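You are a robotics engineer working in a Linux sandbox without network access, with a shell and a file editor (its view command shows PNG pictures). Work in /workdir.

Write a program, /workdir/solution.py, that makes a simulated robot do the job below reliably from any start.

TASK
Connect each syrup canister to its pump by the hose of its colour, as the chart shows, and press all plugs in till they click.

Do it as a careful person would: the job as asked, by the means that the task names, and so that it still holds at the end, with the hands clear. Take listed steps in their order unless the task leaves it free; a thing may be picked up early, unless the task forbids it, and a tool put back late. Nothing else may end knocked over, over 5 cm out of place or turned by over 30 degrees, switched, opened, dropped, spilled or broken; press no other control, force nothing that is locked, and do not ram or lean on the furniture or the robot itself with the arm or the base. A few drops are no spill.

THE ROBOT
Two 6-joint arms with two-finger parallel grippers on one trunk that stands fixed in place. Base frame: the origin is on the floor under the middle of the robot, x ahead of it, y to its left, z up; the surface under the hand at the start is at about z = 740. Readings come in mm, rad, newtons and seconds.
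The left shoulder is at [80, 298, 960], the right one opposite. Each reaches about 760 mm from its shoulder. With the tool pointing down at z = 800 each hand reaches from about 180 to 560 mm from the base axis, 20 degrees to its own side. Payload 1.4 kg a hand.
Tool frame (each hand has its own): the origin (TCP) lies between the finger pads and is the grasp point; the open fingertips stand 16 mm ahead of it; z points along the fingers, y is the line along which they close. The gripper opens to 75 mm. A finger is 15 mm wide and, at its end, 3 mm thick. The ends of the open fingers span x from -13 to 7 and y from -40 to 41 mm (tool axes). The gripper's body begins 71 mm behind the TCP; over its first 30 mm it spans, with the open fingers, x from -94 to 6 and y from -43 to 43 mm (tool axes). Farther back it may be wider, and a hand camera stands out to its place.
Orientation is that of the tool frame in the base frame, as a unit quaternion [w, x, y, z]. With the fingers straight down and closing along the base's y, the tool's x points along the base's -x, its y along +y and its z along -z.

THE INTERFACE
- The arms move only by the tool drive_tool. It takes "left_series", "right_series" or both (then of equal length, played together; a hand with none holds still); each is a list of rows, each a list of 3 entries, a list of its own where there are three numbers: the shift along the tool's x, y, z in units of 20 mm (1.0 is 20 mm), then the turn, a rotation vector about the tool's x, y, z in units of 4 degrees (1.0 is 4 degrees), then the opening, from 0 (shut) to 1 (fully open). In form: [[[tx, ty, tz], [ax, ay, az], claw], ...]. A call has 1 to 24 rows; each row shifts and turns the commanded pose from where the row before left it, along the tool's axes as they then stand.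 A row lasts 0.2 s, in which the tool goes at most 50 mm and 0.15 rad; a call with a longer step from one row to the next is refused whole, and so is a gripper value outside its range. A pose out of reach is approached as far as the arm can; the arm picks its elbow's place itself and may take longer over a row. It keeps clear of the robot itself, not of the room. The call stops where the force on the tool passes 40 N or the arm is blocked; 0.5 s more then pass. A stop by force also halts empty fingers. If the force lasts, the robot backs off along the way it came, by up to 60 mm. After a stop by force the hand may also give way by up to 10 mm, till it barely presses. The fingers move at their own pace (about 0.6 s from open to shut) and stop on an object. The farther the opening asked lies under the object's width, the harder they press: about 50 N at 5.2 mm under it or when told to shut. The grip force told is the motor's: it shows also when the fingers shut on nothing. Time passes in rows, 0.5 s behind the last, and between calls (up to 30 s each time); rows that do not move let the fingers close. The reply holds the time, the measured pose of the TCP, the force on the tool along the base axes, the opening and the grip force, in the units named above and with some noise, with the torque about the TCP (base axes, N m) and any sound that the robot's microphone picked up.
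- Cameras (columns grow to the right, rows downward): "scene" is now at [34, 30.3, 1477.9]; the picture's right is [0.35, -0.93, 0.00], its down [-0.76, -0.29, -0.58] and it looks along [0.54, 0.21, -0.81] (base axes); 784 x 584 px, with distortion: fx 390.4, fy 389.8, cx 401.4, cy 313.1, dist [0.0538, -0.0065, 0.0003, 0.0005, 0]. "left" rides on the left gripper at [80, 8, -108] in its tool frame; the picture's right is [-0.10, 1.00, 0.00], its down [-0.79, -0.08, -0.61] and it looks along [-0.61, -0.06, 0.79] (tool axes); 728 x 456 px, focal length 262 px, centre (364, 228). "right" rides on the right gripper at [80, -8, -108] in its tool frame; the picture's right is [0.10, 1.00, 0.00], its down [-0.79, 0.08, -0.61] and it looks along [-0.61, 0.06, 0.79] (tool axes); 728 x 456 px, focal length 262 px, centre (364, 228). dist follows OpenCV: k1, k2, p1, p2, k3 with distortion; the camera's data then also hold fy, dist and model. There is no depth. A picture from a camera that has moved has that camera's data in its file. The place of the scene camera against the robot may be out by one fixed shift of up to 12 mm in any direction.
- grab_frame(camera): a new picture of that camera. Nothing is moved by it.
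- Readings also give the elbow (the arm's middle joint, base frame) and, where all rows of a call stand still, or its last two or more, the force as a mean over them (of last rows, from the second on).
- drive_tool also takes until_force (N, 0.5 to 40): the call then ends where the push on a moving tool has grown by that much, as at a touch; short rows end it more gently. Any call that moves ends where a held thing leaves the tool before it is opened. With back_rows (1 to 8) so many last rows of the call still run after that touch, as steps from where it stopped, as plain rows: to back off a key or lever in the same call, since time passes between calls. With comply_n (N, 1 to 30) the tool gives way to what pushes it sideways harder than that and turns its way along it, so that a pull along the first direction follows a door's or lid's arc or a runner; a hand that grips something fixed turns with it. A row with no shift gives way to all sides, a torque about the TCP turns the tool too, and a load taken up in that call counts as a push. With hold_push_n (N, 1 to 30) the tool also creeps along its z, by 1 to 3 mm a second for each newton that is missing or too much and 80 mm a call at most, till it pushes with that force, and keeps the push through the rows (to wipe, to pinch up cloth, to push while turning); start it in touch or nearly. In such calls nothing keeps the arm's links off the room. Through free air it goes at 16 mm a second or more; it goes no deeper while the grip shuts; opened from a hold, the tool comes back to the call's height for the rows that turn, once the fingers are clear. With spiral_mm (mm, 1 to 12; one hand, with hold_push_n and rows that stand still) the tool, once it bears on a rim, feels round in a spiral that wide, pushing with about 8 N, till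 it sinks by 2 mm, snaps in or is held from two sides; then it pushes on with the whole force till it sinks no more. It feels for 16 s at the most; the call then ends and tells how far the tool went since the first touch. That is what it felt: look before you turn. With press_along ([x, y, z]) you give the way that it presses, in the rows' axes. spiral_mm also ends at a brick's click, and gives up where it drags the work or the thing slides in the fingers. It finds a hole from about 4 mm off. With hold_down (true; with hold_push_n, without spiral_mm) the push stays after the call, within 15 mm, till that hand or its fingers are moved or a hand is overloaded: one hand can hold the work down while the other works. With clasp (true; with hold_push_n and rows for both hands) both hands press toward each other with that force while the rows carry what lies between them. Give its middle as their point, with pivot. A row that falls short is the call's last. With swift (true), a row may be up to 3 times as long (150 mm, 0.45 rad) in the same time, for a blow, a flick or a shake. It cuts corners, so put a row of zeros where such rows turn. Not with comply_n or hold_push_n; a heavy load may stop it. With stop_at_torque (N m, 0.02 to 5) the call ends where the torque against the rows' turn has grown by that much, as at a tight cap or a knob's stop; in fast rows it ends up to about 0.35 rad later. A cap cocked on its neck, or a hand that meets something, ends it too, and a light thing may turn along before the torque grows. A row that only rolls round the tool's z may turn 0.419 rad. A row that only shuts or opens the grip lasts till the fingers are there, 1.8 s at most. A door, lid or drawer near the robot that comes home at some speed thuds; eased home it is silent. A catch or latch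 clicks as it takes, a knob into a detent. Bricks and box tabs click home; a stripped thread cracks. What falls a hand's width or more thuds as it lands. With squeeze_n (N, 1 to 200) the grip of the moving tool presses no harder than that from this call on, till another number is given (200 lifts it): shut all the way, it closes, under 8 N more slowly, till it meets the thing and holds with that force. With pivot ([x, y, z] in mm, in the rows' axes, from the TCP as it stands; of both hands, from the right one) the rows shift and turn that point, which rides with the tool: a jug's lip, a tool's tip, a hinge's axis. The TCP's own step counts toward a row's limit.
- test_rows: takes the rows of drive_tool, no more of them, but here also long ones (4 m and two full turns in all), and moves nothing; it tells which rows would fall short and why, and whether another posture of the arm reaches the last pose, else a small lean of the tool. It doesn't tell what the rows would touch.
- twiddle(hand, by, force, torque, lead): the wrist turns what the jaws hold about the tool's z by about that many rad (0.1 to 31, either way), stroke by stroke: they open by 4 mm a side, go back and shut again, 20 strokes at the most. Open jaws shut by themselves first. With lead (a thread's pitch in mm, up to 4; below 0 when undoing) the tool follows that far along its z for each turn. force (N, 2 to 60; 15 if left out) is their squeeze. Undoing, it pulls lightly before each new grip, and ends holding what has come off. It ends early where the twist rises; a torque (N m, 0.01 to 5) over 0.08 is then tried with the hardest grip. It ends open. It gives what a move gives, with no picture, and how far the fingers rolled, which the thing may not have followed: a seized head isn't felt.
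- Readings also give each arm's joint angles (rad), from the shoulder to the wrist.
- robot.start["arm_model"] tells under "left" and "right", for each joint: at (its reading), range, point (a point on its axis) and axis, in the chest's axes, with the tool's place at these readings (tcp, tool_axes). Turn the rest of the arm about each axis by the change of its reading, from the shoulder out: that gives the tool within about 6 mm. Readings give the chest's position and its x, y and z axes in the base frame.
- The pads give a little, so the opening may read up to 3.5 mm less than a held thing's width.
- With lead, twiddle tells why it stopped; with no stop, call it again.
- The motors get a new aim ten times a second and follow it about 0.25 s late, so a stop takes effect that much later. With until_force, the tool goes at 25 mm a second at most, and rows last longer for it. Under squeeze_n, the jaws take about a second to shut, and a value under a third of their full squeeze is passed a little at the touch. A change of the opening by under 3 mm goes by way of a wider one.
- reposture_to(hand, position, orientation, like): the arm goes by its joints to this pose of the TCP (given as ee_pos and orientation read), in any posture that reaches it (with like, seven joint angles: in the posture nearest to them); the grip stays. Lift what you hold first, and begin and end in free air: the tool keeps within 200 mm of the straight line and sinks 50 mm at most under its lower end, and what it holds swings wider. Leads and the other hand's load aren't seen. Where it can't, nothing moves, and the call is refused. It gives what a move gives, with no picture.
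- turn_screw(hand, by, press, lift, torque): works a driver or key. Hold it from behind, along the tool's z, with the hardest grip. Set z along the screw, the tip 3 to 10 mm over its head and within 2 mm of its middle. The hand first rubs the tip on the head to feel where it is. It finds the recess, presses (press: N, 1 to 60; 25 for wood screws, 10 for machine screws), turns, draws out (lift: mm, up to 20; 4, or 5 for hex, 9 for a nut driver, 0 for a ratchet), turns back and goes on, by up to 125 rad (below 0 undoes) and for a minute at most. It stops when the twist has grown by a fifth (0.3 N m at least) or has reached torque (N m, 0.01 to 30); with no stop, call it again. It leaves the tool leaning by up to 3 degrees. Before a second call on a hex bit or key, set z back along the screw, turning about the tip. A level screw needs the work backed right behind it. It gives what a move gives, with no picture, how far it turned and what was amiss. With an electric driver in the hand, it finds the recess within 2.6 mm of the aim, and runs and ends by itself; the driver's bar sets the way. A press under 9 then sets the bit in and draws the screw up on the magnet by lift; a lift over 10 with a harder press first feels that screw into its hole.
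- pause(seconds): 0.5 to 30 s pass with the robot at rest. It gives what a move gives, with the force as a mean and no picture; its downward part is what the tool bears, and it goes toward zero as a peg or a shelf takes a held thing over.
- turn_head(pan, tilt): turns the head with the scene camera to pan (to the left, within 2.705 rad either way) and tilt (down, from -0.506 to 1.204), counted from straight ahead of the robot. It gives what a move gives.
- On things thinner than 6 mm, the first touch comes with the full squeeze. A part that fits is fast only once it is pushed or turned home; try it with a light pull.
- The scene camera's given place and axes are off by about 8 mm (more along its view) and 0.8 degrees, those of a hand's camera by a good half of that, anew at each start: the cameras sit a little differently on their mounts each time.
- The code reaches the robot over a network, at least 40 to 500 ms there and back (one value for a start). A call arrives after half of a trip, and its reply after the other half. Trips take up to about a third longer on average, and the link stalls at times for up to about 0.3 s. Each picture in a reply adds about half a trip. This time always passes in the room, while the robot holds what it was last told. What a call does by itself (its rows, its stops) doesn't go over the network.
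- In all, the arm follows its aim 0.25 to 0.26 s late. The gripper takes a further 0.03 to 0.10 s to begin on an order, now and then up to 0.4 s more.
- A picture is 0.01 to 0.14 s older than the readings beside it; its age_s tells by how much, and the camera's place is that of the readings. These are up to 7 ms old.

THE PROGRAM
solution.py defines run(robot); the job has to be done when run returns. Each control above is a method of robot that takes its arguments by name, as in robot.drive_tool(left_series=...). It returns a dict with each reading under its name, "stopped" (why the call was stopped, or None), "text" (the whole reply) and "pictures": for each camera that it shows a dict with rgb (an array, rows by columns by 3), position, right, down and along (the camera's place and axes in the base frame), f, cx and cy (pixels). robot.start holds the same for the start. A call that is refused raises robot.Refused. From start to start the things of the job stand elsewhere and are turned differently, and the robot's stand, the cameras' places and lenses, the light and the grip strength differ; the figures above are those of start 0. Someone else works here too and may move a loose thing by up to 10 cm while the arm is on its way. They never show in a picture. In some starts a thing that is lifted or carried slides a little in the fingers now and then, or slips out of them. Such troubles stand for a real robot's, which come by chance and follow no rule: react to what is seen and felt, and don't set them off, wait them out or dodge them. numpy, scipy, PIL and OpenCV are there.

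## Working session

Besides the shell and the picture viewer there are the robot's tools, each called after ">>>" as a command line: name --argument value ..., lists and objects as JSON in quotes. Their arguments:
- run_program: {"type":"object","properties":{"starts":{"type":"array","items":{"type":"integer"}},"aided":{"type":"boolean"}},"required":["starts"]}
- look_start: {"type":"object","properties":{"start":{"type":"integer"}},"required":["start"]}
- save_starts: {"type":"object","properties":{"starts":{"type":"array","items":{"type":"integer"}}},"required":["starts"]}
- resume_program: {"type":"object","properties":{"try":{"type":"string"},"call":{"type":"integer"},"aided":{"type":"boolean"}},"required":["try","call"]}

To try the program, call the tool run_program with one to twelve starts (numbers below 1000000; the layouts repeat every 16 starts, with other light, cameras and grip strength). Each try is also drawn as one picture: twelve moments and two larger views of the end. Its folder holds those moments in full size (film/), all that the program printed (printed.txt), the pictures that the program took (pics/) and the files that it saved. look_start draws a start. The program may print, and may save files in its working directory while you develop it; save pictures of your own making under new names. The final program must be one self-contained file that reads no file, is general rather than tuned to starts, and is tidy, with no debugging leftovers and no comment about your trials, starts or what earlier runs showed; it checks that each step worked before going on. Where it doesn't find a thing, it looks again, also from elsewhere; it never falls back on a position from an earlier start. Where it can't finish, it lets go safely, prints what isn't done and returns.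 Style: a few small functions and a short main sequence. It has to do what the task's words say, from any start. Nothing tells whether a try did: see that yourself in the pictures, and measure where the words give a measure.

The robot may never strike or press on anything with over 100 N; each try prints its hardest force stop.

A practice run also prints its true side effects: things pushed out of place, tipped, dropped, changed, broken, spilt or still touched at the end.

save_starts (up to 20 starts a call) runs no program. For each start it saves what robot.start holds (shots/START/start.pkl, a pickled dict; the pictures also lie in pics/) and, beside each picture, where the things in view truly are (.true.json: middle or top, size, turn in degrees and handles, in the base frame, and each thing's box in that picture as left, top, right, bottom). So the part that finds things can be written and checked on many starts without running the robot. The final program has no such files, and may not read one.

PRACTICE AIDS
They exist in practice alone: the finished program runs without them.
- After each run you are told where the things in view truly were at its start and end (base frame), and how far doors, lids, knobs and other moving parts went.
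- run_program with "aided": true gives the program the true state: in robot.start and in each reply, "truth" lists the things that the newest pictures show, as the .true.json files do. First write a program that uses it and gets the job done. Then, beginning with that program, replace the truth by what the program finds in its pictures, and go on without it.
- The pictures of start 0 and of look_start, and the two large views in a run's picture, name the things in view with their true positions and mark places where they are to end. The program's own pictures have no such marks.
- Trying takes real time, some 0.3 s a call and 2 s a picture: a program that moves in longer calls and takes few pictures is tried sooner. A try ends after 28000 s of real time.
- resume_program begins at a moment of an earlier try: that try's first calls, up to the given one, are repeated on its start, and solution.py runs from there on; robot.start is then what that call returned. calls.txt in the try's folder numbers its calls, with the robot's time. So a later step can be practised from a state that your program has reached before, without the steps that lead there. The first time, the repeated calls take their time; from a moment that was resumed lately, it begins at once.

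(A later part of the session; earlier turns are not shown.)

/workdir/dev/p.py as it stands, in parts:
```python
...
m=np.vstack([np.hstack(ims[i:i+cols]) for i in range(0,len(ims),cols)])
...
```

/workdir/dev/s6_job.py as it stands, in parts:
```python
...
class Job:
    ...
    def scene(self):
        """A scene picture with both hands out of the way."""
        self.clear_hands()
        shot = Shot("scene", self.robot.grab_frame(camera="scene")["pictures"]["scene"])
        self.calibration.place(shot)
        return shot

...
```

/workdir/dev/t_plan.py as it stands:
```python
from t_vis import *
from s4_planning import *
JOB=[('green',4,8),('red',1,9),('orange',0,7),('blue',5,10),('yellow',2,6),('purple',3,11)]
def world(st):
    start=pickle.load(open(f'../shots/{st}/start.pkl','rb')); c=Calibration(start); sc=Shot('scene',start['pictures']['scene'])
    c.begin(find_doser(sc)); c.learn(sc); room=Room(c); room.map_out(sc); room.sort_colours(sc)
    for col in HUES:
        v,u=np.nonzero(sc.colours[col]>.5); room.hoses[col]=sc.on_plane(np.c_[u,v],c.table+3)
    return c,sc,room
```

```bash
cd /workdir/dev; cat s3_vision.py
```

```text
from s2_calibration import *

# ---------------------------------------------------------------- hoses and plugs in pictures

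# Each colour's range of hue in degrees, and the saturation at which a pixel is half covered by it.
HUES = {"red": (345, 374, 0.42), "orange": (14, 36, 0.47), "yellow": (36, 62, 0.45),
        "green": (85, 165, 0.24), "blue": (198, 242, 0.24), "purple": (250, 325, 0.22)}

# Boxes in the doser's frame, as their lowest and highest corners.
HOUSING = np.array([[-51, -172, -60], [36, 172, 0]])
CANISTERS = np.array([[64, -166, -60], [117, 166, 64]])
RACK = np.array([[36, -195, -60], [135, 195, -45]])

Plug = namedtuple("Plug", "centre pin quality")


def sight_hits(shot, pixels, doser, box):
    """The depth at which each line of sight enters a box of the doser, or infinity."""
    origin, rays = apply(invert(doser), shot.T[:3, 3]), shot.rays(pixels) @ doser[:3, :3] + 1e-9
    ends = (box[:, None] - origin) / rays
    entry = np.maximum(ends.min(0).max(1), 0)
    return np.where(entry < ends.max(0).min(1), entry, np.inf)


def colour_cover(rgb):
    """For each colour, how much of each pixel it covers."""
    hue, saturation, value = cv2.split(cv2.cvtColor(rgb.astype(np.float32), cv2.COLOR_RGB2HSV))
    vivid = np.clip((saturation * value - 12) / 10, 0, 1)
    return {colour: np.clip((saturation - half) / 0.25 + 0.5, 0, 1) * vivid * ((hue - low) % 360 < high - low)
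            for colour, (low, high, half) in HUES.items()}


def sort_colours(shot, doser, table_outline, bars):
    """Notes where a picture shows hoses, and where it cannot tell: on dark parts and on other coloured things."""
    shot.colours, shot.unclear = colour_cover(shot.rgb), shot.rgb.max(2) < 75
    for colour, cover in shot.colours.items():
        rows, columns = np.nonzero(cover)
        pixels = np.c_[columns, rows]
        spots = shot.on_plane(pixels, doser[2, 3] - DOSER_HEIGHT)
        other = (room_on_table(table_outline, spots) < -60) | (sight_hits(shot, pixels, doser, bars) < np.inf)
        for box in (CANISTERS, HOUSING - [[0, 0, 0], [0, 0, 1]])[:2 if colour == "blue" else 1]:
            other |= sight_hits(shot, pixels, doser, box + [[-2], [2]]) < np.inf
        shot.unclear[rows, columns] |= other | (cover[rows, columns] > 0.3)
        cover[rows[other], columns[other]] = 0


def find_table(shot, doser):
    """The table top's edges, as rows (a, b, c) with a x + b y + c the distance inward."""
    x, y = np.mgrid[0:1000:5, -1200:1200:5]
    top = shot.sample(np.stack([x, y, np.full(x.shape, doser[2, 3] - DOSER_HEIGHT)], -1)) + 1.0
    ahead = (abs(x - doser[0, 3] + 100) < 30) & (abs(y - doser[1, 3]) < 150)
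    ratio = top / np.median(top[ahead], axis=0)
    alike = (ratio.min(2) > 0.55) & (np.ptp(ratio, axis=2) < 0.09)
    _, labels = cv2.connectedComponents(cv2.morphologyEx(alike.astype(np.uint8), cv2.MORPH_OPEN, np.ones((3, 3))))
    parts = [k for k in np.unique(labels[(abs(x - doser[0, 3] + 20) < 90) & (abs(y - doser[1, 3]) < 400)]) if k]
    surface = np.isin(labels, parts)
    corners = cv2.convexHull(np.c_[x[surface], y[surface]].astype(np.int32))
    corners = cv2.approxPolyDP(corners, 8, True)[:, 0].astype(float)
    inward = np.array([unit(d) for d in np.roll(corners, -1, 0) - corners]) @ [[0, 1], [-1, 0]]
    return np.c_[inward, -(inward * corners).sum(1)]


def room_on_table(outline, points):
    return (np.asarray(points)[..., :2] @ outline[:, :2].T + outline[:, 2]).min(-1)


RING = np.array([[np.cos(a), np.sin(a)] for a in np.arange(24) * np.pi / 12])
PLUG_SHAPES = [[(GRIP_FRONT, GRIP_RADIUS), (GRIP_BACK, GRIP_RADIUS), (PLUG_BACK, 3.0)],
               [(PLUG_BACK, HOSE_RADIUS), (PLUG_BACK - 6, HOSE_RADIUS)],
               [(GRIP_FRONT, PIN_RADIUS), (PIN_TIP, PIN_RADIUS)]]


def beyond_outline(shot, centre, pin, pixels):
    """How many pixels each pixel lies outside the coloured part of a plug and the start of its hose."""
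    sight = centre + GRIP_FRONT * pin - shot.T[:3, 3]
    across = unit(np.cross(pin, sight))
    ring = RING @ [across, np.cross(pin, across)]
    side = unit(np.diff(shot.project([centre, centre + across]), axis=0)[0])
    normals = RING @ [side, [-side[1], side[0]]]
    reach = normals @ pixels.T
    grip, hose, steel = ((reach - (normals @ shot.project(np.vstack([centre + s * pin + r * ring for s, r in shape])).T)
                          .max(1, keepdims=True)).max(0) for shape in PLUG_SHAPES)
    return np.maximum(np.minimum(grip, hose), -steel if sight @ pin < 0 else -np.inf)


def pin_direction(yaw, dip):
    return heading(yaw) * np.cos(dip) - UP * np.sin(dip)


def resting_height(dip):
    """How high a plug's middle is when it touches the table with its pin dipped so far."""
    return max(s * np.sin(dip) + r * abs(np.cos(dip))
               for s, r in ((PIN_TIP, PIN_RADIUS), (GRIP_FRONT, 6.5), (GRIP_BACK, 6.5)))


class Patch:
    """The pixels of a picture round a plug."""

    def __init__(self, shot, colour, centre):
        self.shot, self.scale = shot, shot.f / max((centre - shot.T[:3, 3]) @ shot.T[:3, 2], 40)
        size = 36 * self.scale * np.linalg.norm(shot.rays(shot.project(centre)))
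        self.step = int(size / 28) + 1
        offsets = np.arange(-int(size), int(size) + 1, self.step)
        grid = np.stack(np.meshgrid(offsets, offsets), -1).reshape(-1, 2)
        pixels = (shot.project(centre).astype(int) + grid)[np.hypot(*grid.T) < size]
        pixels = pixels[shot.inside(pixels, 1)]
        at = pixels[:, 1], pixels[:, 0]
        own, unclear, rgb = shot.colours[colour][at], shot.unclear[at], shot.rgb[at].astype(float)
        core, ground = own > 0.7 * own.max(initial=0.1), (own == 0) & ~unclear
        telling = (own > 0.1) | ~unclear
        if core.sum() > 3 and ground.sum() > 3:
            parts = np.linalg.lstsq(np.c_[np.median(rgb[core], 0), np.median(rgb[ground], 0)], rgb.T, rcond=None)[0]
            own = np.clip((parts[0] / np.maximum(parts.sum(0), 0.1) - 0.5) * 1.5 + 0.5, 0, 1)
        self.pixels, self.cover = pixels[telling], own[telling]

    def outside(self, centre, pin, slip=(0, 0, 0)):
        return beyond_outline(self.shot, centre, pin, self.pixels + np.array(slip[:2]) * self.scale) - slip[2] * self.scale

    def misfit(self, *plug):
        return 0.5 - 0.5 * np.tanh(self.outside(*plug) / (0.7 + 0.3 * self.step)) - self.cover

    def quality(self, *plug):
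        """1 where the colour fills the plug's outline and nothing near it, 0 or less where they differ."""
        outside = self.outside(*plug)
        area = 380 * (self.scale / self.step) ** 2
        wrong = (self.misfit(*plug)[outside < 6 * self.scale] ** 2).sum()
        return (self.cover[outside < 0].sum() - wrong) / max((outside < 0).sum(), 0.6 * area)


def fit_plug(shots, colour, guess, table):
    """The plug's pose that best explains its outline in the pictures, resting on the table if they allow that."""
    patches = [Patch(s, colour, guess.centre) for s in shots]
    slips = np.array([[4, 4, 0.8] if s.camera == "scene" and len(shots) > 1 else [0.4, 0.4, 0.4] for s in shots])

    def residuals(x):
        pin, own = pin_direction(*x[3:5]), x[5:].reshape(-1, 3)
        lift = (x[2] - table - resting_height(x[4])) / 0.5
        rest = lift if len(shots) == 1 else np.sign(lift) * np.sqrt(8 * np.log1p(lift ** 2 / 8))
        lean = np.sign(x[4]) * np.sqrt(2 * np.log1p((x[4] / 0.08) ** 2))
        return np.concatenate([p.misfit(x[:3], pin, s) for p, s in zip(patches, own)] + [(own / slips).ravel(), [rest, lean]])

    x = np.r_[guess.centre, np.arctan2(guess.pin[1], guess.pin[0]), -np.arcsin(guess.pin[2]), np.zeros(slips.size)]
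    x = least_squares(residuals, x, x_scale=np.r_[1, 1, 1, 0.08, 0.08, slips.ravel()], max_nfev=25, ftol=1e-4).x
    pin = pin_direction(*x[3:5])
    return Plug(x[:3], pin, np.mean([p.quality(x[:3], pin, s) for p, s in zip(patches, x[5:].reshape(-1, 3))]))


def parallax(plug, eye, other_eye):
    """The sine of the angle round a plug's axis between two lines of sight."""
    return np.linalg.norm(np.cross(*(unit(np.cross(plug.pin, e - plug.centre)) for e in (eye, other_eye))))


def triangulate(shots, plugs):
    """The plug that looks in each of two pictures as the plug found there does."""
    eyes = [shot.T[:3, 3] for shot in shots]
    sights = [unit(plug.centre - eye) for plug, eye in zip(plugs, eyes)]
    across = [np.eye(3) - np.outer(sight, sight) for sight in sights]
    centre = np.linalg.solve(sum(across) + 0.01 * np.eye(3), sum(A @ eye for A, eye in zip(across, eyes)) + 0.01 * plugs[1].centre)
    pin = np.cross(*(unit(np.cross(sight, plug.pin)) for sight, plug in zip(sights, plugs)))
    return Plug(centre, unit(pin * np.sign(pin @ across[1] @ plugs[1].pin) + 0.05 * plugs[1].pin), 0)


def thick_spots(shot, colour, doser):
    """The pixels at which a hose of this colour is as thick as a plug, each with the height of what lies behind it."""
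    mask = cv2.resize(shot.colours[colour], None, fx=2, fy=2) > 0.45
    radius = cv2.distanceTransform(mask.astype(np.uint8), cv2.DIST_L2, 5) / 2
    rows, columns = np.nonzero((radius > 1) & (radius >= cv2.dilate(radius, np.ones((5, 5)))))
    pixels = np.c_[columns, rows] / 2 - 0.25
    depths = np.minimum(shot.depth_at(pixels, doser[2, 3] - DOSER_HEIGHT + 7),
                        sight_hits(shot, pixels, doser, HOUSING + [[0, 0, 0], [0, 0, 7]]))
    grounds, size = shot.T[2, 3] + depths * shot.rays(pixels)[:, 2] - 7, radius[rows, columns] * depths / shot.f
    found = []
    for i in np.argsort(abs(size - 7)):
        if 4.0 < size[i] < 12 and all(np.linalg.norm(pixels[i] - p) > 2.5 * radius[rows[i], columns[i]] for p, _ in found):
            found.append((pixels[i], grounds[i]))
    return found


def guess_plug(shot, colour, pixel, table):
    """The best fit in one picture of a plug that shows at this pixel."""
    patch, guesses = Patch(shot, colour, shot.on_plane(pixel, table + 10)), []
    for dip in (0, 0.8):
        middle = shot.on_plane(pixel, table + resting_height(dip) + 3.5 * np.sin(dip))
        pins = [pin_direction(yaw, dip) for yaw in np.arange(16) * np.pi / 8]
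        costs = [(patch.misfit(middle + 3.5 * pin, pin) ** 2).sum() for pin in pins]
        pin = pins[np.argmin(costs)]
        guesses.append((min(costs) * (1 + dip / 4), Plug(middle + 3.5 * pin, pin, 0)))
    plug = fit_plug([shot], colour, min(guesses, key=lambda g: g[0])[1], table)
    other = fit_plug([shot], colour, flipped(plug, table), table)
    return max(plug, other, key=lambda p: p.quality)


def flipped(plug, table):
    pin = unit(plug.pin * [-1, -1, 0])
    return Plug(np.r_[(plug.centre - 5 * plug.pin + 5 * pin)[:2], table + 6.5], pin, 0)


def find_plugs(shot, colour, doser, sockets, near=None):
    """The plugs of a colour in a picture, best first, but for those that stand in these sockets."""
    spots = thick_spots(shot, colour, doser)
    for number in sockets:
        standing = apply(doser, MARKS[number] + np.outer(np.linspace(3, 30, 10), UP))
        reach = 9 * shot.f / np.linalg.norm(standing[0] - shot.T[:3, 3])
        spots = [s for s in spots if distances(shot.project(standing), s[0][None]).min() > reach]
    if near is not None:
        spots.sort(key=lambda s: np.linalg.norm(shot.on_plane(s[0], s[1] + 7) - near))
    plugs = []
    for plug in sorted((guess_plug(shot, colour, *spot) for spot in spots[:5]), key=lambda p: -p.quality):
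        if plug.quality > 0.45 and all(np.linalg.norm(plug.centre - p.centre) > 20 for p in plugs):
            plugs.append(plug)
    return plugs


def protrusion(shot, colour, place):
    """How much farther along its pin a held plug sticks out than it would at a place: its colour ends there."""
    pin, eye, along = place[:3, 2], shot.T[:3, 3] - place[:3, 3], np.arange(-8, 12, 0.25)
    line = place[:3, 3] + GRIP_RADIUS * unit(eye - pin * (eye @ pin)) + np.outer(GRIP_FRONT + along, pin)
    score = np.cumsum(colour_cover(shot.sample(line[None]))[colour][0] - 0.5)
    return along[score.argmax()] if 0 < score.max() > score[-1] else 0.0


def pieces(shot, colour):
    """A mask for each piece of a hose in a scene picture; the blurred edges of other hoses make only scraps."""
    _, labels, stats, _ = cv2.connectedComponentsWithStats((shot.colours[colour] > 0.35).astype(np.uint8))
    return [(labels == k).astype(np.uint8) for k in np.nonzero(stats[:, 4] > 35)[0][1:]]


def hose_places(shot, colour, table):
    """Where a hose would lie on the table, by a scene picture."""
    return shot.on_plane(np.argwhere(sum(pieces(shot, colour)) * shot.colours[colour] > 0.5)[:, ::-1], table + 3)


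def lies_under(shot, colour):
    """Whether another hose crosses over this one, and so parts its colour in the picture."""
    disc = cv2.getStructuringElement(cv2.MORPH_ELLIPSE, (13, 13))
    near = sum(cv2.dilate(piece, disc) for piece in pieces(shot, colour))
    return any(((near > 1) & (cover > 0.5)).any() for other, cover in shot.colours.items() if other != colour)


def stands_in(shot, colour, socket, spots):
    """Whether a plug may stand in a socket: it does not if the dark hole shows with none of its colour over it."""
    cover = colour_cover(shot.sample(socket + np.outer(np.linspace(4, 20, 9), UP)[None]))[colour]
    return cover.mean() > 0.4 or np.linalg.norm(spots - shot.project(socket), axis=1).min() > 1.5


# ---------------------------------------------------------------- the chart

CHART_LEAN, BAR_HEIGHTS = np.radians(29), 135.5 - 26.6 * np.arange(6)
LID_NAMES, PUMP_DIGITS = MARKS[6:12] - [14.7, 0, 0], MARKS[:6] - [31, 0, 0]
FLAT = np.array([[0, -1, 0], [-1, 0, 0], [0, 0, -1]])  # the axes of print on the doser's top: along, down and into it


def find_bars(shot, sheet):
    """For each colour, how well a bar of it shows on a sheet, and the pixel at its middle."""
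    x, y = np.meshgrid(np.arange(-270, 271, 1.5), np.arange(-170, 171, 1.5))
    points, bars = apply(sheet, np.stack([x, y, 0 * x], -1)), {}
    for colour, cover in colour_cover(shot.sample(points)).items():
        cover = cv2.GaussianBlur(cover.astype(np.float32), (0, 0), 6, sigmaY=1)
        fill = 2 * cv2.blur(cover, (97, 15)) - 2.2 * cv2.blur(cover, (113, 29))
        bars[colour] = fill.max(), shot.project(points.reshape(-1, 3)[fill.argmax()])
    return bars


def chart_rows(shot, doser):
    """The frame of each colour's row on the chart, from the top: amid its bar, with x along it and y down the sheet."""
    sheets = [doser @ pose(turn(yaw * UP) @ turn([0, CHART_LEAN - np.pi / 2, 0]) @ FLAT, [283, 0, BAR_HEIGHTS.mean()])
              for yaw in np.radians(np.arange(-20, 21))]
    sheet, bars = max(((s, find_bars(shot, s)) for s in sheets), key=lambda o: sum(fill for fill, _ in o[1].values()))
    if min(fill for fill, _ in bars.values()) < 0.3:
        raise Trouble("the chart's coloured bars are not all seen")
    order = sorted(bars, key=lambda colour: -unit(shot.rays(bars[colour][1]))[2])
    return {c: pose(sheet[:3, :3], shot.on_plane(bars[c][1], doser[2, 3] + z)) for c, z in zip(order, BAR_HEIGHTS)}


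def chart_box(rows, doser, low, high, margin):
    """The box in the doser's frame round a rectangle of the sheet, which is counted from the lowest bar."""
    corners = apply(invert(doser) @ list(rows.values())[-1], [[x, y, 0] for x in (low[0], high[0]) for y in (low[1], high[1])])
    return np.array([corners.min(0) - margin, corners.max(0) + margin])


def lettering(shot, T, size, scale=(1, 1)):
    """The dark print round the origin of a frame, in a picture of that size whose pixels are scale mm wide and high."""
    x, y = np.meshgrid(*((np.arange(n) - n / 2) * step for n, step in zip(size, scale)))
    grey = cv2.GaussianBlur(shot.sample(apply(T, np.stack([x, y, 0 * x], -1))).mean(2).astype(np.float32), (0, 0), 0.8)
    ink = 1 - grey / np.maximum(cv2.morphologyEx(grey, cv2.MORPH_CLOSE, np.ones((15, 15))), 1)
    return np.maximum(ink - np.percentile(ink, 15, axis=1, keepdims=True) - 0.02, 0).astype(np.float32)


def likeness(a, b):
    """How well two letterings agree, in outline and in their strokes, where they agree best."""
    def strokes(ink):
        ink = np.pad(ink, ((6, 6), (20, 20)))
        return ink - 0.8 * cv2.GaussianBlur(ink, (0, 0), 4)

    wide = np.pad(strokes(a), ((6, 6), (50, 50)))
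    others = [strokes(cv2.resize(b, None, fx=stretch, fy=1)) for stretch in (0.96, 0.98, 1, 1.02, 1.04)]
    return max(cv2.matchTemplate(wide, other, cv2.TM_CCORR).max() / (np.linalg.norm(wide) * np.linalg.norm(other) + 1e-9) for other in others)


def pair_up(scores):
    """The column that goes with each row, and by how much every other pairing falls behind."""
    def best(barred=None):
        table = scores.copy()
        if barred:
            table[barred] = -1e3
        pairs = linear_sum_assignment(table, maximize=True)
        return table[pairs].sum(), pairs[1]

    total, columns = best()
    return columns, total - max(best(pair)[0] for pair in enumerate(columns))


def compare_digits(shot, rows, doser):
    """How like each row's pump number is to the number before each pump socket."""
    printed = [lettering(shot, doser @ pose(FLAT, p), (40, 28), (0.9, 0.9)) for p in PUMP_DIGITS]
    listed = [lettering(shot, T @ pose(np.eye(3), [116, 0, 0]), (44, 28)) for T in rows.values()]
    return np.array([[likeness(a, b) for b in printed] for a in listed])


def compare_names(shot, rows, doser, close_up, lids):
    """How like each row's syrup is to the name on each of these lids."""
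    printed = [lettering(close_up, doser @ pose(FLAT, p), (150, 26), (0.233, 0.34)) for p in LID_NAMES[lids]]
    listed = [lettering(shot, T @ pose(np.eye(3), [-162, 0, 0]), (152, 26)) for T in rows.values()]
    return np.array([[likeness(a, b) for b in printed] for a in listed])
```

```bash
cd /workdir/dev; python3 ev.py 025 | grep -v "probes [1-4] F[0-9]* OK$" | cut -c1-260; cat t_room.py
```

```text
===== 025_start21
124s p49 purple 3 [ 236 -147 746] yaw 161 dip 2 q 0.88 direct right a55 0.3 g 0.2 roll 0 dir 29 o12.1 h62 m8 out-0.5 STRAIGHTEN [12.85 -1.26 6.81] probes 11 F11 OK
492s p220 orange 7 AGAIN Plug([265.4 -18.9 758. ] yaw -120 dip 56 q 0.78) 0.992963914 [265 -20 757] yaw -118 dip 54 q 0.82 STAGE left a-60 13.7 g 2.0 roll 0 dir -91 o12.1 UNPLUG orange 0 -144 Plan(direct left a55 cost 0.3 g 0.2 open 26 ro  -> !! drive_tool Non
638s p276 orange 7  -> the left hand cannot take the orange plug as it lies
 UNPLUG orange 0 -103 Plan(direct left a55 cost 0.7 g 0.1 open 26 ro  -> !! drive_tool None ['heard: pop']
741s p313 orange 7  -> no orange plug lies where one was expected
 UNPLUG orange 0 -145 Plan(STAGE right a60 cost 1.4 g 0.1 open 26 ro  -> !! drive_tool None ["right hand out of reach, approached as far as the arm can: row 3 (row 3: the arm would meet the robot's body; short by 3.0 mm and 0.0 rad)"]
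 -> the right arm was stopped: right hand out of reach, approached as far as the arm can: row 3 (row 3: the arm would meet the robot's body; short by 3.0 mm and 0.0 rad)
812s p334 orange 7  -> no orange plug lies where one was expected
 UNPLUG orange 0 -145 Plan(direct left a55 cost 0.3 g 0.2 open 26 ro  -> !! drive_tool None ['heard: pop']
1035s p419 blue 10  -> no blue plug lies where one was expected
1082s p430 blue 10 [230 179 764] yaw 115 dip 57 q 0.88 direct left a60 2.7 g 0.2 roll 7 dir -16 o11.7 h445 m1 out3.5  -> the plug does not click
 -> the blue plug is laid down again
 UNPLUG orange 0 -159 Plan(STAGE left a55 cost 1.4 g 0.1 open 26 rol  -> !! drive_tool None ['heard: pop']
1322s p531 yellow 2 [450 383 745 ] yaw -3 dip -2 q 0.83 STAGE left a-60 6.7 g 0.0  roll 0  dir 89 o11.7 
1630s p656 red 9 AGAIN Plug([313.8 250.2 782.3] yaw 129 dip 49 q 0.65) 0.3973139535  -> no red plug lies where one was expected
 UNPLUG red 1 138 Plan(direct left a55 cost 1.5 g 0.8 open 26 roll 0  -> !! drive_tool None ['heard: pop']
1808s p727 orange 0 [286 240 745] yaw 81 dip 1 q 0.84 STAGE left a-105 9.4 g 3.2  roll -0  dir -91 o12.1 
 -> not connected: orange
===== 025_start25
 -> !! drive_tool None ["left hand out of reach, approached as far as the arm can: row 5 (row 5: the arm would meet the robot's body; short by 7.0 mm and 0.017 rad)"]
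 -> the left arm was stopped: left hand out of reach, approached as far as the arm can: row 5 (row 5: the arm would meet the robot's body; short by 7.0 mm and 0.017 rad)
 UNPLUG red 1 127 Plan(direct right a55 cost 0.5 g 0.4 open 26 roll  -> !! drive_tool None ['heard: pop']
 -> !! drive_tool None ["left hand out of reach, approached as far as the arm can: row 6 (row 6: the arm would meet the robot's body; short by 6.0 mm and 0.017 rad)"]
 -> the left arm was stopped: left hand out of reach, approached as far as the arm can: row 6 (row 6: the arm would meet the robot's body; short by 6.0 mm and 0.017 rad)
318s p146 red 9 [518 456 750] yaw 56 dip 32 q 0.87 direct left a55 1.8 g 1.8 roll -41 dir -0 o0.0  -> the left hand has missed the plug
356s p164 red 9 AGAIN Plug([535.2 444. 749.3] yaw 59 dip 28 q 0.73) 0.26790653399 [534 444 750] yaw 45 dip 32 q 0.84 direct left a55 2.2 g 2.2 roll -57 dir -0 o0.0 UNPLUG red 1 43 Plan(STAGE right a60 cost 1.4 g 0.0 open 26 roll 0  -> !! drive_tool None ['hear
634s p302 orange 7  -> the left hand cannot take the orange plug as it lies
650s p307 orange 7  -> the right hand cannot take the orange plug as it lies
 UNPLUG yellow 2 -6 Plan(direct left a55 cost 1.3 g 0.8 open 26 roll  -> !! drive_tool None ['heard: pop']
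1004s p464 yellow 6 [196 -20 748] yaw -157 dip 21 q 0.85 direct left a65 3.1 g 0.7 roll 0 dir -45 o12.6 h480 m0 out1.0 probes 6 F9 OK
1086s p515 blue 5  -> !! drive_tool None ["left hand out of reach, approached as far as the arm can: row 12 (row 12: the arm would meet the robot's body; short by 31.0 mm and 0.0 rad)"]
 -> the left arm was stopped: left hand out of reach, approached as far as the arm can: row 12 (row 12: the arm would meet the robot's body; short by 31.0 mm and 0.0 rad)
1104s p522 blue 5  -> !! drive_tool None ["left hand out of reach, approached as far as the arm can: row 11 (row 11: the arm would meet the robot's body; short by 16.0 mm and 0.0 rad)"]
 -> the left arm was stopped: left hand out of reach, approached as far as the arm can: row 11 (row 11: the arm would meet the robot's body; short by 16.0 mm and 0.0 rad)
1123s p529 blue 5  -> !! drive_tool None ["left hand out of reach, approached as far as the arm can: row 1 (row 1: the arm would meet the robot's body; short by 6.0 mm and 0.017 rad)"]
 -> the left arm was stopped: left hand out of reach, approached as far as the arm can: row 1 (row 1: the arm would meet the robot's body; short by 6.0 mm and 0.017 rad)
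1152s p543 red 1 [ 196 -188 745] yaw 170 dip -1 q 0.89 direct right a70 3.0 g 0.0 roll -0 dir 45 o12.0 h558 m1 out1.75  -> !! drive_tool stopped in row 1 (right hand): the arm was blocked; the commanded pose is now the measured one ['stopped in row 1 (right ha
 -> the right arm was stopped: stopped in row 1 (right hand): the arm was blocked; the commanded pose is now the measured one
 -> the red plug is laid down again
1218s p574 red 1 [ 238 -158 744] yaw 171 dip 0 q 0.81 direct left a75 3.4 g 1.1 roll 13 dir 30 o12.4  -> !! drive_tool None ["left hand out of reach, approached as far as the arm can: row 18 (row 18: the arm would meet the robot's body; short by 10.0 mm and 0.
 -> the left arm was stopped: left hand out of reach, approached as far as the arm can: row 18 (row 18: the arm would meet the robot's body; short by 10.0 mm and 0.052 rad)
 -> the left arm finds no free way
 -> !! drive_tool None ["left hand out of reach, approached as far as the arm can: row 6 (row 6: the arm would meet the robot's body; short by 6.0 mm and 0.017 rad)"]
 -> the left arm was stopped: left hand out of reach, approached as far as the arm can: row 6 (row 6: the arm would meet the robot's body; short by 6.0 mm and 0.017 rad)
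 -> the left arm finds no free way
1369s p649 blue 5  -> !! drive_tool None ["left hand out of reach, approached as far as the arm can: row 11 (row 11: the arm would meet the robot's body; short by 9.0 mm and 0.0 rad)"]
 -> the left arm was stopped: left hand out of reach, approached as far as the arm can: row 11 (row 11: the arm would meet the robot's body; short by 9.0 mm and 0.0 rad)
1387s p656 blue 5  -> !! drive_tool None ["left hand out of reach, approached as far as the arm can: row 12 (row 12: the arm would meet the robot's body; short by 31.0 mm and 0.0 rad)"]
 -> the left arm was stopped: left hand out of reach, approached as far as the arm can: row 12 (row 12: the arm would meet the robot's body; short by 31.0 mm and 0.0 rad)
1405s p663 blue 5  -> !! drive_tool None ["left hand out of reach, approached as far as the arm can: row 11 (row 11: the arm would meet the robot's body; short by 16.0 mm and 0.0 rad)"]
 -> the left arm was stopped: left hand out of reach, approached as far as the arm can: row 11 (row 11: the arm would meet the robot's body; short by 16.0 mm and 0.0 rad)
1424s p670 blue 5  -> !! drive_tool None ["left hand out of reach, approached as far as the arm can: row 11 (row 11: the arm would meet the robot's body; short by 13.0 mm and 0.0 rad)"]
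 -> the left arm was stopped: left hand out of reach, approached as far as the arm can: row 11 (row 11: the arm would meet the robot's body; short by 13.0 mm and 0.0 rad)
1442s p677 blue 5  -> !! drive_tool None ["left hand out of reach, approached as far as the arm can: row 1 (row 1: the arm would meet the robot's body; short by 4.0 mm and 0.017 rad)"]
 -> the left arm was stopped: left hand out of reach, approached as far as the arm can: row 1 (row 1: the arm would meet the robot's body; short by 4.0 mm and 0.017 rad)
1472s p694 blue 5  -> !! drive_tool None ["left hand out of reach, approached as far as the arm can: row 11 (row 11: the arm would meet the robot's body; short by 7.0 mm and 0.0 rad)"]
 -> the left arm was stopped: left hand out of reach, approached as far as the arm can: row 11 (row 11: the arm would meet the robot's body; short by 7.0 mm and 0.0 rad)
 -> not connected: blue
===== 025_start37
100s p49 purple 3 [ 235 -148 746] yaw 162 dip -2 q 0.87 direct right a55 1.0 g 0.8 roll 0 dir 29 o12.1 h64 m8 out3.75 STRAIGHTEN [ 8.47 -2.23 8.44] probes 5 F11 OK
176s p93 purple 11 [ 350 -224 756] yaw -85 dip 50 q 0.83 direct right a60 0.5 g 0.0 roll 0 dir -1 o12.0 h108 m4 out-1.5 probes 8 F11 OK
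297s p160 green 8 [ 522 -216 752] yaw -59 dip 34 q 0.85 direct right a65 2.2 g 0.2 roll 11 dir -1 o12.7 h176 m3 out-0.5 probes 6 F13 OK
447s p248 orange 7  AGAIN Plug([265.8 -20.  758.3] yaw -116 dip 56 q 0.76) 0.954016450 [266 -20  758] yaw -117 dip 54 q 0.81 STAGE left a-60 13.4 g 1.6  roll -0  dir -91 o11.9 
497s p272 orange 7  -> the right hand cannot take the orange plug as it lies
 UNPLUG orange 0 -146 Plan(direct left a55 cost 0.3 g 0.2 open 26 ro  -> !! drive_tool None ['heard: pop']
 -> !! drive_tool None ["left hand out of reach, approached as far as the arm can: row 6 (row 6: the arm would meet the robot's body; short by 3.0 mm and 0.0 rad)"]
 -> the left arm was stopped: left hand out of reach, approached as far as the arm can: row 6 (row 6: the arm would meet the robot's body; short by 3.0 mm and 0.0 rad)
 UNPLUG orange 0 -150 Plan(STAGE right a60 cost 1.4 g 0.1 open 26 ro  -> !! drive_tool None ["right hand out of reach, approached as far as the arm can: row 3 (row 3: the arm would meet the robot's body; short by 3.0 mm and 0.0 rad)"]
 -> the right arm was stopped: right hand out of reach, approached as far as the arm can: row 3 (row 3: the arm would meet the robot's body; short by 3.0 mm and 0.0 rad)
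 UNPLUG orange 0 -150 Plan(direct left a55 cost 0.4 g 0.3 open 26 ro  -> !! drive_tool None ['heard: pop']
h383 m2 out-1.0 probes 5 F9 OK
776s p392 orange 7  -> no orange plug lies where one was expected
 UNPLUG orange 0 149 Plan(direct left a55 cost 0.5 g 0.1 open 26 rol  -> !! drive_tool None ['heard: pop']
 UNPLUG orange 0 -175 Plan(STAGE right a55 cost 1.4 g 0.1 open 26 ro 
1046s p511 yellow 2 [448 384 746] yaw -3 dip -2 q 0.85 STAGE left a-60 6.6 g 0.0  roll 0  dir -91 o11.5 
1206s p589 yellow 6  -> no yellow plug lies where one was expected
 -> !! drive_tool stopped in row 2 (right hand): the held thing left the tool; the commanded pose is now the measured one ['stopped in row 2 (right hand): the held thing left
 -> the right arm was stopped: stopped in row 2 (right hand): the held thing left the tool; the commanded pose is now the measured one
1466s p715 orange 7  -> no orange plug lies where one was expected
 UNPLUG orange 0 147 Plan(direct right a55 cost 0.8 g 0.3 open 26 ro  -> !! drive_tool None ['heard: pop']
 -> !! drive_tool None ["left hand out of reach, approached as far as the arm can: row 6 (row 6: the arm would meet the robot's body; short by 6.0 mm and 0.017 rad)"]
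 -> the left arm was stopped: left hand out of reach, approached as far as the arm can: row 6 (row 6: the arm would meet the robot's body; short by 6.0 mm and 0.017 rad)
 -> all six hoses are connected, and all plugs have clicked
from t_notes import *
from dev_fmt import *
import s4_planning, s6_job, time
s4_planning.log=s6_job.log=lambda *a,**k:None
def room_at(run,pic,seated={},bent=()):
    N=notes(run); c=calib(run,N); room=Room(c); sv=[n for n in N if n['tag']=='survey']
    room.map_out(shot_of(sv[0])); s=room.sort_colours(shot_of([n for n in sv if n['pic']==pic][0]))
    room.hoses={col:hose_places(s,col,c.table) for col in HUES}
    room.seated=dict(seated); room.bent=set(bent); return room,s
def why(room,side,q,opening=12):
    if q is None: return 'none'
    L=room.linkage[side]; centres,radii,P=room.balls(side,q,opening); D=apply(invert(room.calibration.doser),centres)
    g={'own':box_gaps(centres,ROBOT)-radii,'house':box_gaps(D,np.array([HOUSING,CANISTERS,RACK]))-radii,'chart':box_gaps(D,room.chart[None])-radii,'table':centres[:,2]-radii-room.calibration.table,'upper':distances(centres[:-2],np.linspace(P[1],P[2],6)).min(1)-42-radii[:-2]}
    return 'm%.2f '%L.margin(q)+' '.join('%s %d@%d'%(k,v.min(),v.argmin()) for k,v in g.items() if v.min()<15)+(' refuses' if room.refuses(side,q,opening) else '')
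```

```bash
cd /workdir; ls shots/5 shots/5/pics runs/025_start25 | head -40; cat dev/p.py; cat dev/show.sh; cat dev/t_notes.py; cat dev/t_tight.py; python3 - <<'E'
import cv2,numpy as np,glob
ims=[cv2.imread(glob.glob(f'/workdir/shots/{s}/pics/*scene.png')[0]) for s in (5,9)]
cv2.imwrite('/tmp/m.png',np.hstack(ims))
E
```

```text
runs/025_start25:
calls.txt
film
film.png
log.txt
notes.pkl
pics
printed.txt
solution.py

shots/5:
pics
start.pkl

shots/5/pics:
000_left.json
000_left.png
000_left.true.json
000_right.json
000_right.png
000_right.true.json
000_scene.json
000_scene.png
000_scene.true.json
# montage of the program's pictures by the log's p-number: p.py COLS run:pic:pic run:pic ...
import sys,glob,os,cv2,numpy as np
cols=int(sys.argv[1]); ims=[]
for arg in sys.argv[2:]:
    run,*pics=arg.split(':'); d=f'/workdir/runs/{run}'
    calls=[l.split() for l in open(d+'/calls.txt')]; grabs=[int(c[0]) for c in calls if len(c)>3 and c[3]=='grab_frame']
    files=[f for f in sorted(glob.glob(d+'/pics/*.png'),key=lambda f:int(os.path.basename(f).split('_')[0])) if not os.path.basename(f).startswith('000')]
    m=dict(zip(grabs,files))
    for n in pics:
        f=m[int(n)] if n!='e' else [f for f in files if 'scene' in f][-1]; im=cv2.imread(f)
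        if 'scene' in f: im=cv2.resize(im[205:433,215:579],(728,456),interpolation=cv2.INTER_CUBIC)
        cv2.putText(im,run[4:]+' '+n,(5,20),0,.7,(255,0,255),2); ims.append(im)
ims+= [ims[0]*0]*(-len(ims)%cols)
m=np.vstack([np.hstack(ims[i:i+cols]) for i in range(0,len(ims),cols)])
if cols>2: m=cv2.resize(m,None,fx=2.4/cols,fy=2.4/cols,interpolation=cv2.INTER_AREA)
cv2.imwrite('/tmp/m.png',m)
show () 
{ 
    grep -v "^ *!! .*stops so far: [0-9]'\]" runs/$1/printed.txt | awk -v a=$2 -v b=$3 '{ if ($1+0>=a && $1 ~ /^[0-9]+$/) on=1; if ($1+0>b && $1 ~ /^[0-9]+$/) on=0; if (on) print }' | cut -c1-190 | sed 's/  */ /g';
    echo
}
from t_ov import *
from s6_job import *
import os
def notes(run):
    N=pickle.load(open(f'../runs/{run}/notes.pkl','rb'))
    calls=[l.split() for l in open(f'../runs/{run}/calls.txt')]
    grabs=[int(c[0]) for c in calls if len(c)>3 and c[3]=='grab_frame']
    files=[f for f in sorted(glob.glob(f'../runs/{run}/pics/*.png'),key=lambda f:int(os.path.basename(f).split('_')[0])) if not os.path.basename(f).startswith('000')]
    m=dict(zip(grabs,files))
    for n in N: n['file']=m.get(n['pic'])
    return N
def shot_of(n):
    j=json.load(open(n['file'][:-4]+'.json')); j=j.get('camera',j) if isinstance(j.get('camera'),dict) else j
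    j['rgb']=cv2.imread(n['file'])[...,::-1]; s=Shot(n['camera'],j,n['play']); s.T=n['T']; return s
def doser_of(N):
    n=[n for n in N if 'cal' in n][0]; return pose(turn(n['cal'][3]*UP),n['cal'][:3]),n['outline']
def calib(run,N):
    st=int(run.split('start')[1]); c=Calibration(pickle.load(open(f'../shots/{st%16}/start.pkl','rb'))); c.x=[n for n in N if 'cal' in n][0]['cal'].copy(); return c
def runs(args): return sorted(os.path.basename(d) for a in args for d in glob.glob(f'../runs/{a}*'))
from t_plan import *
import s4_planning
from dev_fmt import *
s4_planning.log=lambda *a,**k:None
st=int(sys.argv[1]); c,sc,room=world(st)
c.x[:2]+=np.array([355,70 if st==5 else 180])-c.doser[:2,3]
print(c.doser[:3,3])
for col in HUES: room.hoses[col]=room.hoses[col][:0]
for col,pump,lid in JOB:
    for bend in (1,-1):
        pl=Planner(room,col,[pump,lid]); L=[round(l[0],1) for l in pl.landings(bend)]
        room.seated={pump:col}; on=Planner(room,col,[lid]); out=[]
        s=room.socket(pump)*[1,1,0]+(c.table+15)*UP; t=time.time()
        for a in range(100,141,5):
            o=heading(bend*np.radians(a)); p=on.best(Plug(s+262*o,unit(o-UP),1))
            out.append('%d:%s'%((s+262*o)[0],'-' if p.cost==np.inf else '%s%s%.0f'%(p.side[0],'d' if p.seats else 'S',p.cost)))
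        print(col[:3],pump,bend,L,' '.join(out),'%.0fs'%(time.time()-t)); room.seated={}
```

View /tmp/m.png

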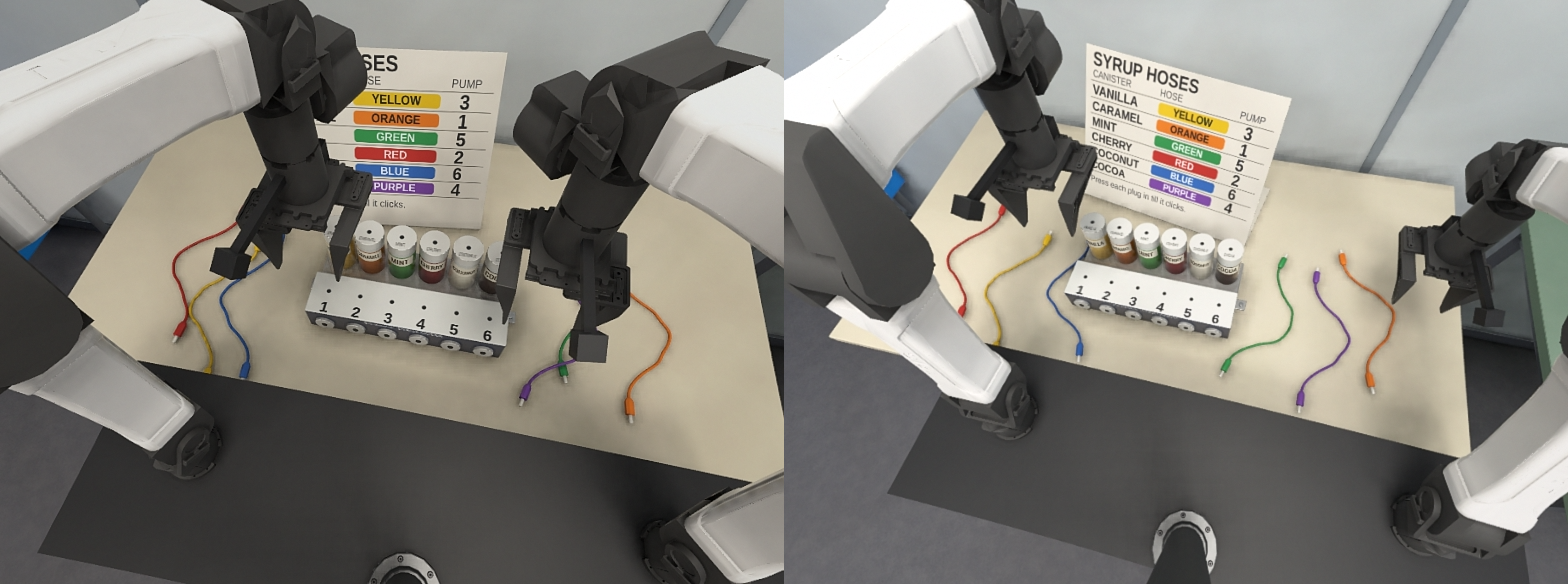

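```bash
cd /workdir; head -c 1500 runs/025_start25/calls.txt; echo; grep -n "" runs/025_start25/log.txt | sed -n 1,90p | cut -c1-230
```

```text
1 1.4 s drive_tool
2 4.9 s drive_tool
3 7.2 s drive_tool
4 10.7 s drive_tool
5 10.8 s grab_frame
6 16.7 s drive_tool
7 16.9 s grab_frame
8 21.0 s drive_tool
9 21.2 s grab_frame
10 26.4 s drive_tool
11 26.5 s grab_frame
12 28.9 s drive_tool
13 29.1 s grab_frame
14 32.6 s drive_tool
15 32.8 s grab_frame
16 36.3 s drive_tool
17 36.5 s grab_frame
18 38.5 s drive_tool
19 38.7 s grab_frame
20 41.3 s drive_tool
21 46.2 s drive_tool
22 51.5 s drive_tool
23 51.7 s grab_frame
24 55.4 s drive_tool
25 55.5 s grab_frame
26 58.4 s drive_tool
27 58.5 s grab_frame
28 63.0 s drive_tool
29 63.1 s grab_frame
30 68.7 s drive_tool
31 68.8 s grab_frame
32 72.2 s drive_tool
33 72.3 s grab_frame
34 75.5 s drive_tool
35 75.8 s grab_frame
36 78.5 s drive_tool
37 84.3 s drive_tool
38 84.4 s grab_frame
39 88.8 s drive_tool
40 89.0 s grab_frame
41 91.3 s drive_tool
42 94.6 s drive_tool
43 99.3 s drive_tool
44 99.4 s grab_frame
45 101.8 s drive_tool
46 105.8 s drive_tool
47 106.1 s grab_frame
48 115.8 s drive_tool
49 115.9 s grab_frame
50 121.6 s drive_tool
51 121.7 s grab_frame
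52 123.8 s drive_tool
53 124.6 s drive_tool
54 125.5 s drive_tool
55 126.3 s drive_tool
56 127.2 s drive_tool
57 128.2 s drive_tool
58 129.0 s drive_tool
59 129.9 s drive_tool
60 130.9 s drive_tool
61 132.4 s drive_tool
62 138.4 s drive_tool
63 141.5 s drive_tool
64 141.6 s grab_frame
65 142.7 s drive_tool
66 144.0 s drive_tool
67 145.8 s drive_tool
68 146.9 s drive_tool
69 147.9 s drive_tool
70 149.0 s drive_tool
71 150.6 s drive
1:   17 c7 p7 view left [0.66 0.48 1.54 1.11 1.61 0.86] 15
2:   21 c9 p9 view left [-0.17 -0.14  2.35  0.56  1.06 -1.56] 10
3:   26 c11 p11 view left [0.83 0.33 1.78 0.8  2.54 1.58] 9
4:   29 c13 p13 view left [0.62 0.01 2.26 1.13 2.38 1.48] 8
5:   33 c15 p15 view left [ 1.08 -0.35  2.55  0.13  2.05  0.11] 3
6:   36 c17 p17 view left [-0.73  0.18  2.02  1.22  0.67 -1.69] 7
7:   38 c19 p19 view left [-0.29 -0.6   2.32  0.78  1.06 -1.16] 14
8:   52 c23 p23 view right [0.78 0.55 1.46 0.97 1.65 0.67] 12
9:   55 c25 p25 view right [ 0.62 -0.19  2.55 -0.11  1.08 -0.57] 3
10:   58 c27 p27 view right [ 1.09  0.38  1.89 -0.05  2.28  0.29] 5
11:   63 c29 p29 view right [ 1.19 -0.07  2.01  1.22  1.57 -1.02] 6
12:   69 c31 p31 view right [0.9  0.68 1.2  1.18 1.31 1.53] 14
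13:   72 c33 p33 view right [1.15 0.77 1.17 0.71 2.28 0.53] 8
14:   76 c35 p35 view right [ 0.5  -0.56  2.4   0.46  0.99 -0.74] 5
15:  106 c46 p44 chart [yellow, orange, green, red, blue, purple] [2 0 4 1 5 3] [0 1 2 3 4 5] 0.19816362857818604 0.3027195930480957 [0.75 0.72 0.69 0.71 0.72 0.71]
16:  106 c47 p47 survey {} set()
17:  106 c47 p47 candidate green Plug([508.4 -86.2 745.1] yaw -15 dip -1 q 0.86) Plan(direct left a60 cost 5.9 g 5.2 open 34 roll 0 s 0.1 goal [346.  85.] dir 30) 0.0 6.1
18:  106 c47 p47 candidate green Plug([240.   -8.5 744.8] yaw 162 dip 1 q 0.85) Plan(direct right a60 cost 2.6 g 2.0 open 26 roll -13 s 0.1 goal [346.  85.] dir 30) 0.0 0.4
19:  106 c47 p47 candidate red Plug([226.3 557.6 744.9] yaw -175 dip 1 q 0.88) Plan(direct left a55 cost 0.6 g 0.3 open 22 roll 0 s 0.3 goal [346. 253.] dir 45) 0.0 2.0
20:  106 c47 p47 candidate red Plug([504.4 589.9 745. ] yaw 6 dip -1 q 0.87) Plan(direct left a60 cost 5.2 g 4.4 open 34 roll 0 s 0.3 goal [346. 253.] dir 45) 0.0 6.1
21:  106 c47 p47 candidate blue Plug([204.5 285.3 744.9] yaw -164 dip 1 q 0.86) Plan(STAGE left a75 cost 9.7 g 4.0 open 30 roll 13 s 0.0 goal [ 235. -101.] dir 180) 0.0 6.1
22:  106 c47 p47 candidate orange Plug([ 546.1 -212.   745.1] yaw 17 dip -2 q 0.87) Plan(STAGE right a-75 cost 6.0 g 0.0 open 22 roll 0 s 0.1 goal [235. -71.] dir 112) 0.0 5.0
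23:  106 c47 p47 candidate orange Plug([ 275.6 -282.8  744.8] yaw -165 dip 1 q 0.85) Plan(direct right a55 cost 0.7 g 0.4 open 22 roll -0 s 0.3 goal [346. 309.] dir 45) 0.0 6.2
24:  106 c47 p47 CHOSEN red 1 Plan(direct left a55 cost 0.6 g 0.3 open 22 roll 0 s 0.3 goal [346. 253.] dir 45)
25:          truth left [([234.0, 558.0, 746.0], -83.0, 90), ([517.0, 594.0, 746.0], -83.0, 90)]
26:  116 c49 p49 side view Plug([225.7 559.5 744.9] yaw -176 dip 1 q 0.88) Plug([225.7 559.3 745. ] yaw -176 dip 2 q 0.87)
27:  116 c49 p49 revised Plan(direct left a55 cost 0.6 g 0.3 open 22 roll 0 s 0.3 goal [346. 253.] dir 45)
28:          truth left [([234.0, 558.0, 746.0], -83.0, 90), ([517.0, 594.0, 746.0], -83.0, 90)]
29:  122 c51 p51 top view Plug([225.5 557.9 745.3] yaw -173 dip 1 q 0.86)
30:  122 c51 p51 revised Plan(direct left a55 cost 0.6 g 0.3 open 22 roll 0 s 0.3 goal [346. 253.] dir 45)
31:  122 c51 p51 landing 1 [-160.   41.  225.] 15.1
32:  130 c59 p51 down [0.36 1.26 1.01]
33:  131 c60 p51 shut 12.1 [-0.5   2.25  0.99]
34:  132 c61 p51 landing 1 [-160.   41.  225.] 15.2
35:          truth left [([354.0, 253.0, 848.0], -22.0, 4), ([189.0, 444.0, 757.0], 118.0, 40)]
36:  142 c64 p64 hover [ 2  1  0 12] [ 0.22 -0.31 -0.63] 4.25
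37:  144 c66 p64 probe [2. 0.] [ 1.71  1.96 -8.31]
38:  146 c67 p64 press 5 [3.41 0.43 7.68] [-0.5, -3.0, 5.8] False
39:          !! drive_tool None ['heard: snap']
40:  147 c68 p64 press 9 [ 2.93  1.16 13.48] [-2.5, -0.2, 9.9] True
41:  148 c69 p64 SEATED red 1
42:          !! drive_tool None ["left hand out of reach, approached as far as the arm can: row 5 (row 5: the arm would meet the robot's body; short by 7.0 mm and 0.017 rad)"]
43:the left arm was stopped: left hand out of reach, approached as far as the arm can: row 5 (row 5: the arm would meet the robot's body; short by 7.0 mm and 0.017 rad)
44:          truth scene [([355.0, 254.0, 808.0], -23.0, 2)]
45:  156 c74 p74 survey {1: 'red'} set()
46:          truth left [([355.0, 254.0, 808.0], -23.0, 2), ([164.0, 444.0, 756.0], 159.0, 46)]
47:  162 c78 p76 candidate red Plug([152.1 443.5 744.3] yaw 145 dip 1 q 0.77) None 3.1 0
48:          truth right [([355.0, 254.0, 808.0], -23.0, 2), ([164.0, 444.0, 756.0], 159.0, 46)]
49:  180 c84 p81 UNPLUG red 1 127 Plan(direct right a55 cost 0.5 g 0.4 open 26 roll 0 s 0.1 goal [346. 253.] dir 30) 30.0
50:  195 c91 p81 gripped 12.1
51:  196 c92 p81 pull 0 2.168607889055238 12.4 [4.6, 6.5, -6.3]
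52:  198 c93 p81 pull 6 6.317488761043933 12.4 [1.3, 0.6, -10.3]
53:          !! drive_tool None ['heard: pop']
54:  199 c94 p81 pull 10 120.19828431878159 12.4 [-1.6, -3.3, 0.0]
55:  210 c97 p81 landing 1.0 [-175.   21.  225.] 31.8
56:          truth right [([349.0, 256.0, 845.0], -28.0, 3), ([107.0, 207.0, 864.0], -90.0, 77)]
57:  217 c100 p100 hover [13  0 12  2] [ 1.   -0.04  0.17] -0.5
58:  219 c102 p100 probe [2. 0.] [  0.7   -2.51 -10.1 ]
59:  222 c103 p100 press 5 [ 3.66 -1.27 -1.12] [-1.2, 1.1, 8.3] False
60:  226 c105 p100 probe [-0.5   0.76] [-1.38  1.42 -9.46]
61:  229 c106 p100 press 5 [-0.12  0.35  6.29] [-1.2, -0.8, 7.0] False
62:  230 c107 p100 press 9 [ 0.7  -0.1   5.77] [-2.5, 0.9, 10.4] False
63:          !! drive_tool None ['heard: snap']
64:  231 c108 p100 press 11 [-0.52 -1.42  9.62] [-3.0, -4.1, 10.0] True
65:  232 c109 p100 SEATED red 1
66:          truth scene [([355.0, 254.0, 808.0], -30.0, 2), ([119.0, 219.0, 863.0], -72.0, 87)]
67:  243 c114 p114 survey {1: 'red'} set()
68:  243 c114 p114 candidate red Plug([136.5 262.8 744.5] yaw -156 dip 3 q 0.80) None 7.3 0
69:          truth left [([355.0, 254.0, 808.0], -30.0, 2), ([119.0, 219.0, 863.0], -72.0, 87)]
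70:  252 c118 p116 candidate red Plug([266.5 255.8 744.3] yaw 168 dip 1 q 0.46) None 0.0 0
71:          truth right [([355.0, 254.0, 808.0], -30.0, 1), ([119.0, 219.0, 863.0], -72.0, 87)]
72:  267 c122 p120 UNPLUG red 1 178 Plan(direct left a55 cost 0.7 g 0.3 open 26 roll 0 s 0.4 goal [346. 253.] dir -45) 45.0
73:  279 c129 p120 gripped 11.9
74:          !! drive_tool None ['heard: pop']
75:  280 c130 p120 pull 0 21.479483888876644 11.9 [-0.4, 1.5, -2.6]
76:  291 c133 p120 landing 1.0 [-115.   93.  229.] 24.4
77:          truth left [([355.0, 258.0, 853.0], -116.0, 1), ([513.0, 449.0, 757.0], 60.0, 40)]
78:  302 c136 p136 hover [14 15  4  3  2  0] [ 0.04 -0.1  -0.27] 0.25
79:  305 c138 p136 probe [2. 0.] [ 1.41  0.44 -6.46]
80:  307 c139 p136 press 5 [1.02 0.12 8.23] [-1.5, 2.2, 9.5] False
81:          !! drive_tool None ['heard: snap']
82:  308 c140 p136 press 9 [ 1.09  0.25 13.7 ] [-3.8, 0.9, 13.2] True
83:  309 c141 p136 SEATED red 1
84:          !! drive_tool None ["left hand out of reach, approached as far as the arm can: row 6 (row 6: the arm would meet the robot's body; short by 6.0 mm and 0.017 rad)"]
85:the left arm was stopped: left hand out of reach, approached as far as the arm can: row 6 (row 6: the arm would meet the robot's body; short by 6.0 mm and 0.017 rad)
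86:          truth scene [([355.0, 254.0, 808.0], -116.0, 0), ([529.0, 457.0, 754.0], 72.0, 52)]
87:  318 c146 p146 survey {1: 'red'} set()
88:  318 c146 p146 candidate red Plug([520.3 455.3 744.3] yaw 53 dip -1 q 0.65) Plan(STAGE left a-105 cost 11.0 g 2.0 open 30 roll -13 s 0.0 goal [236. 433.] dir 90) 0.0 0
89:  318 c146 p146 CHOSEN red 9 Plan(STAGE left a-105 cost 11.0 g 2.0 open 30 roll -13 s 0.0 goal [236. 433.] dir 90)
90:          truth left [([355.0, 254.0, 808.0], -116.0, 0), ([529.0, 457.0, 754.0], 72.0, 52)]
```

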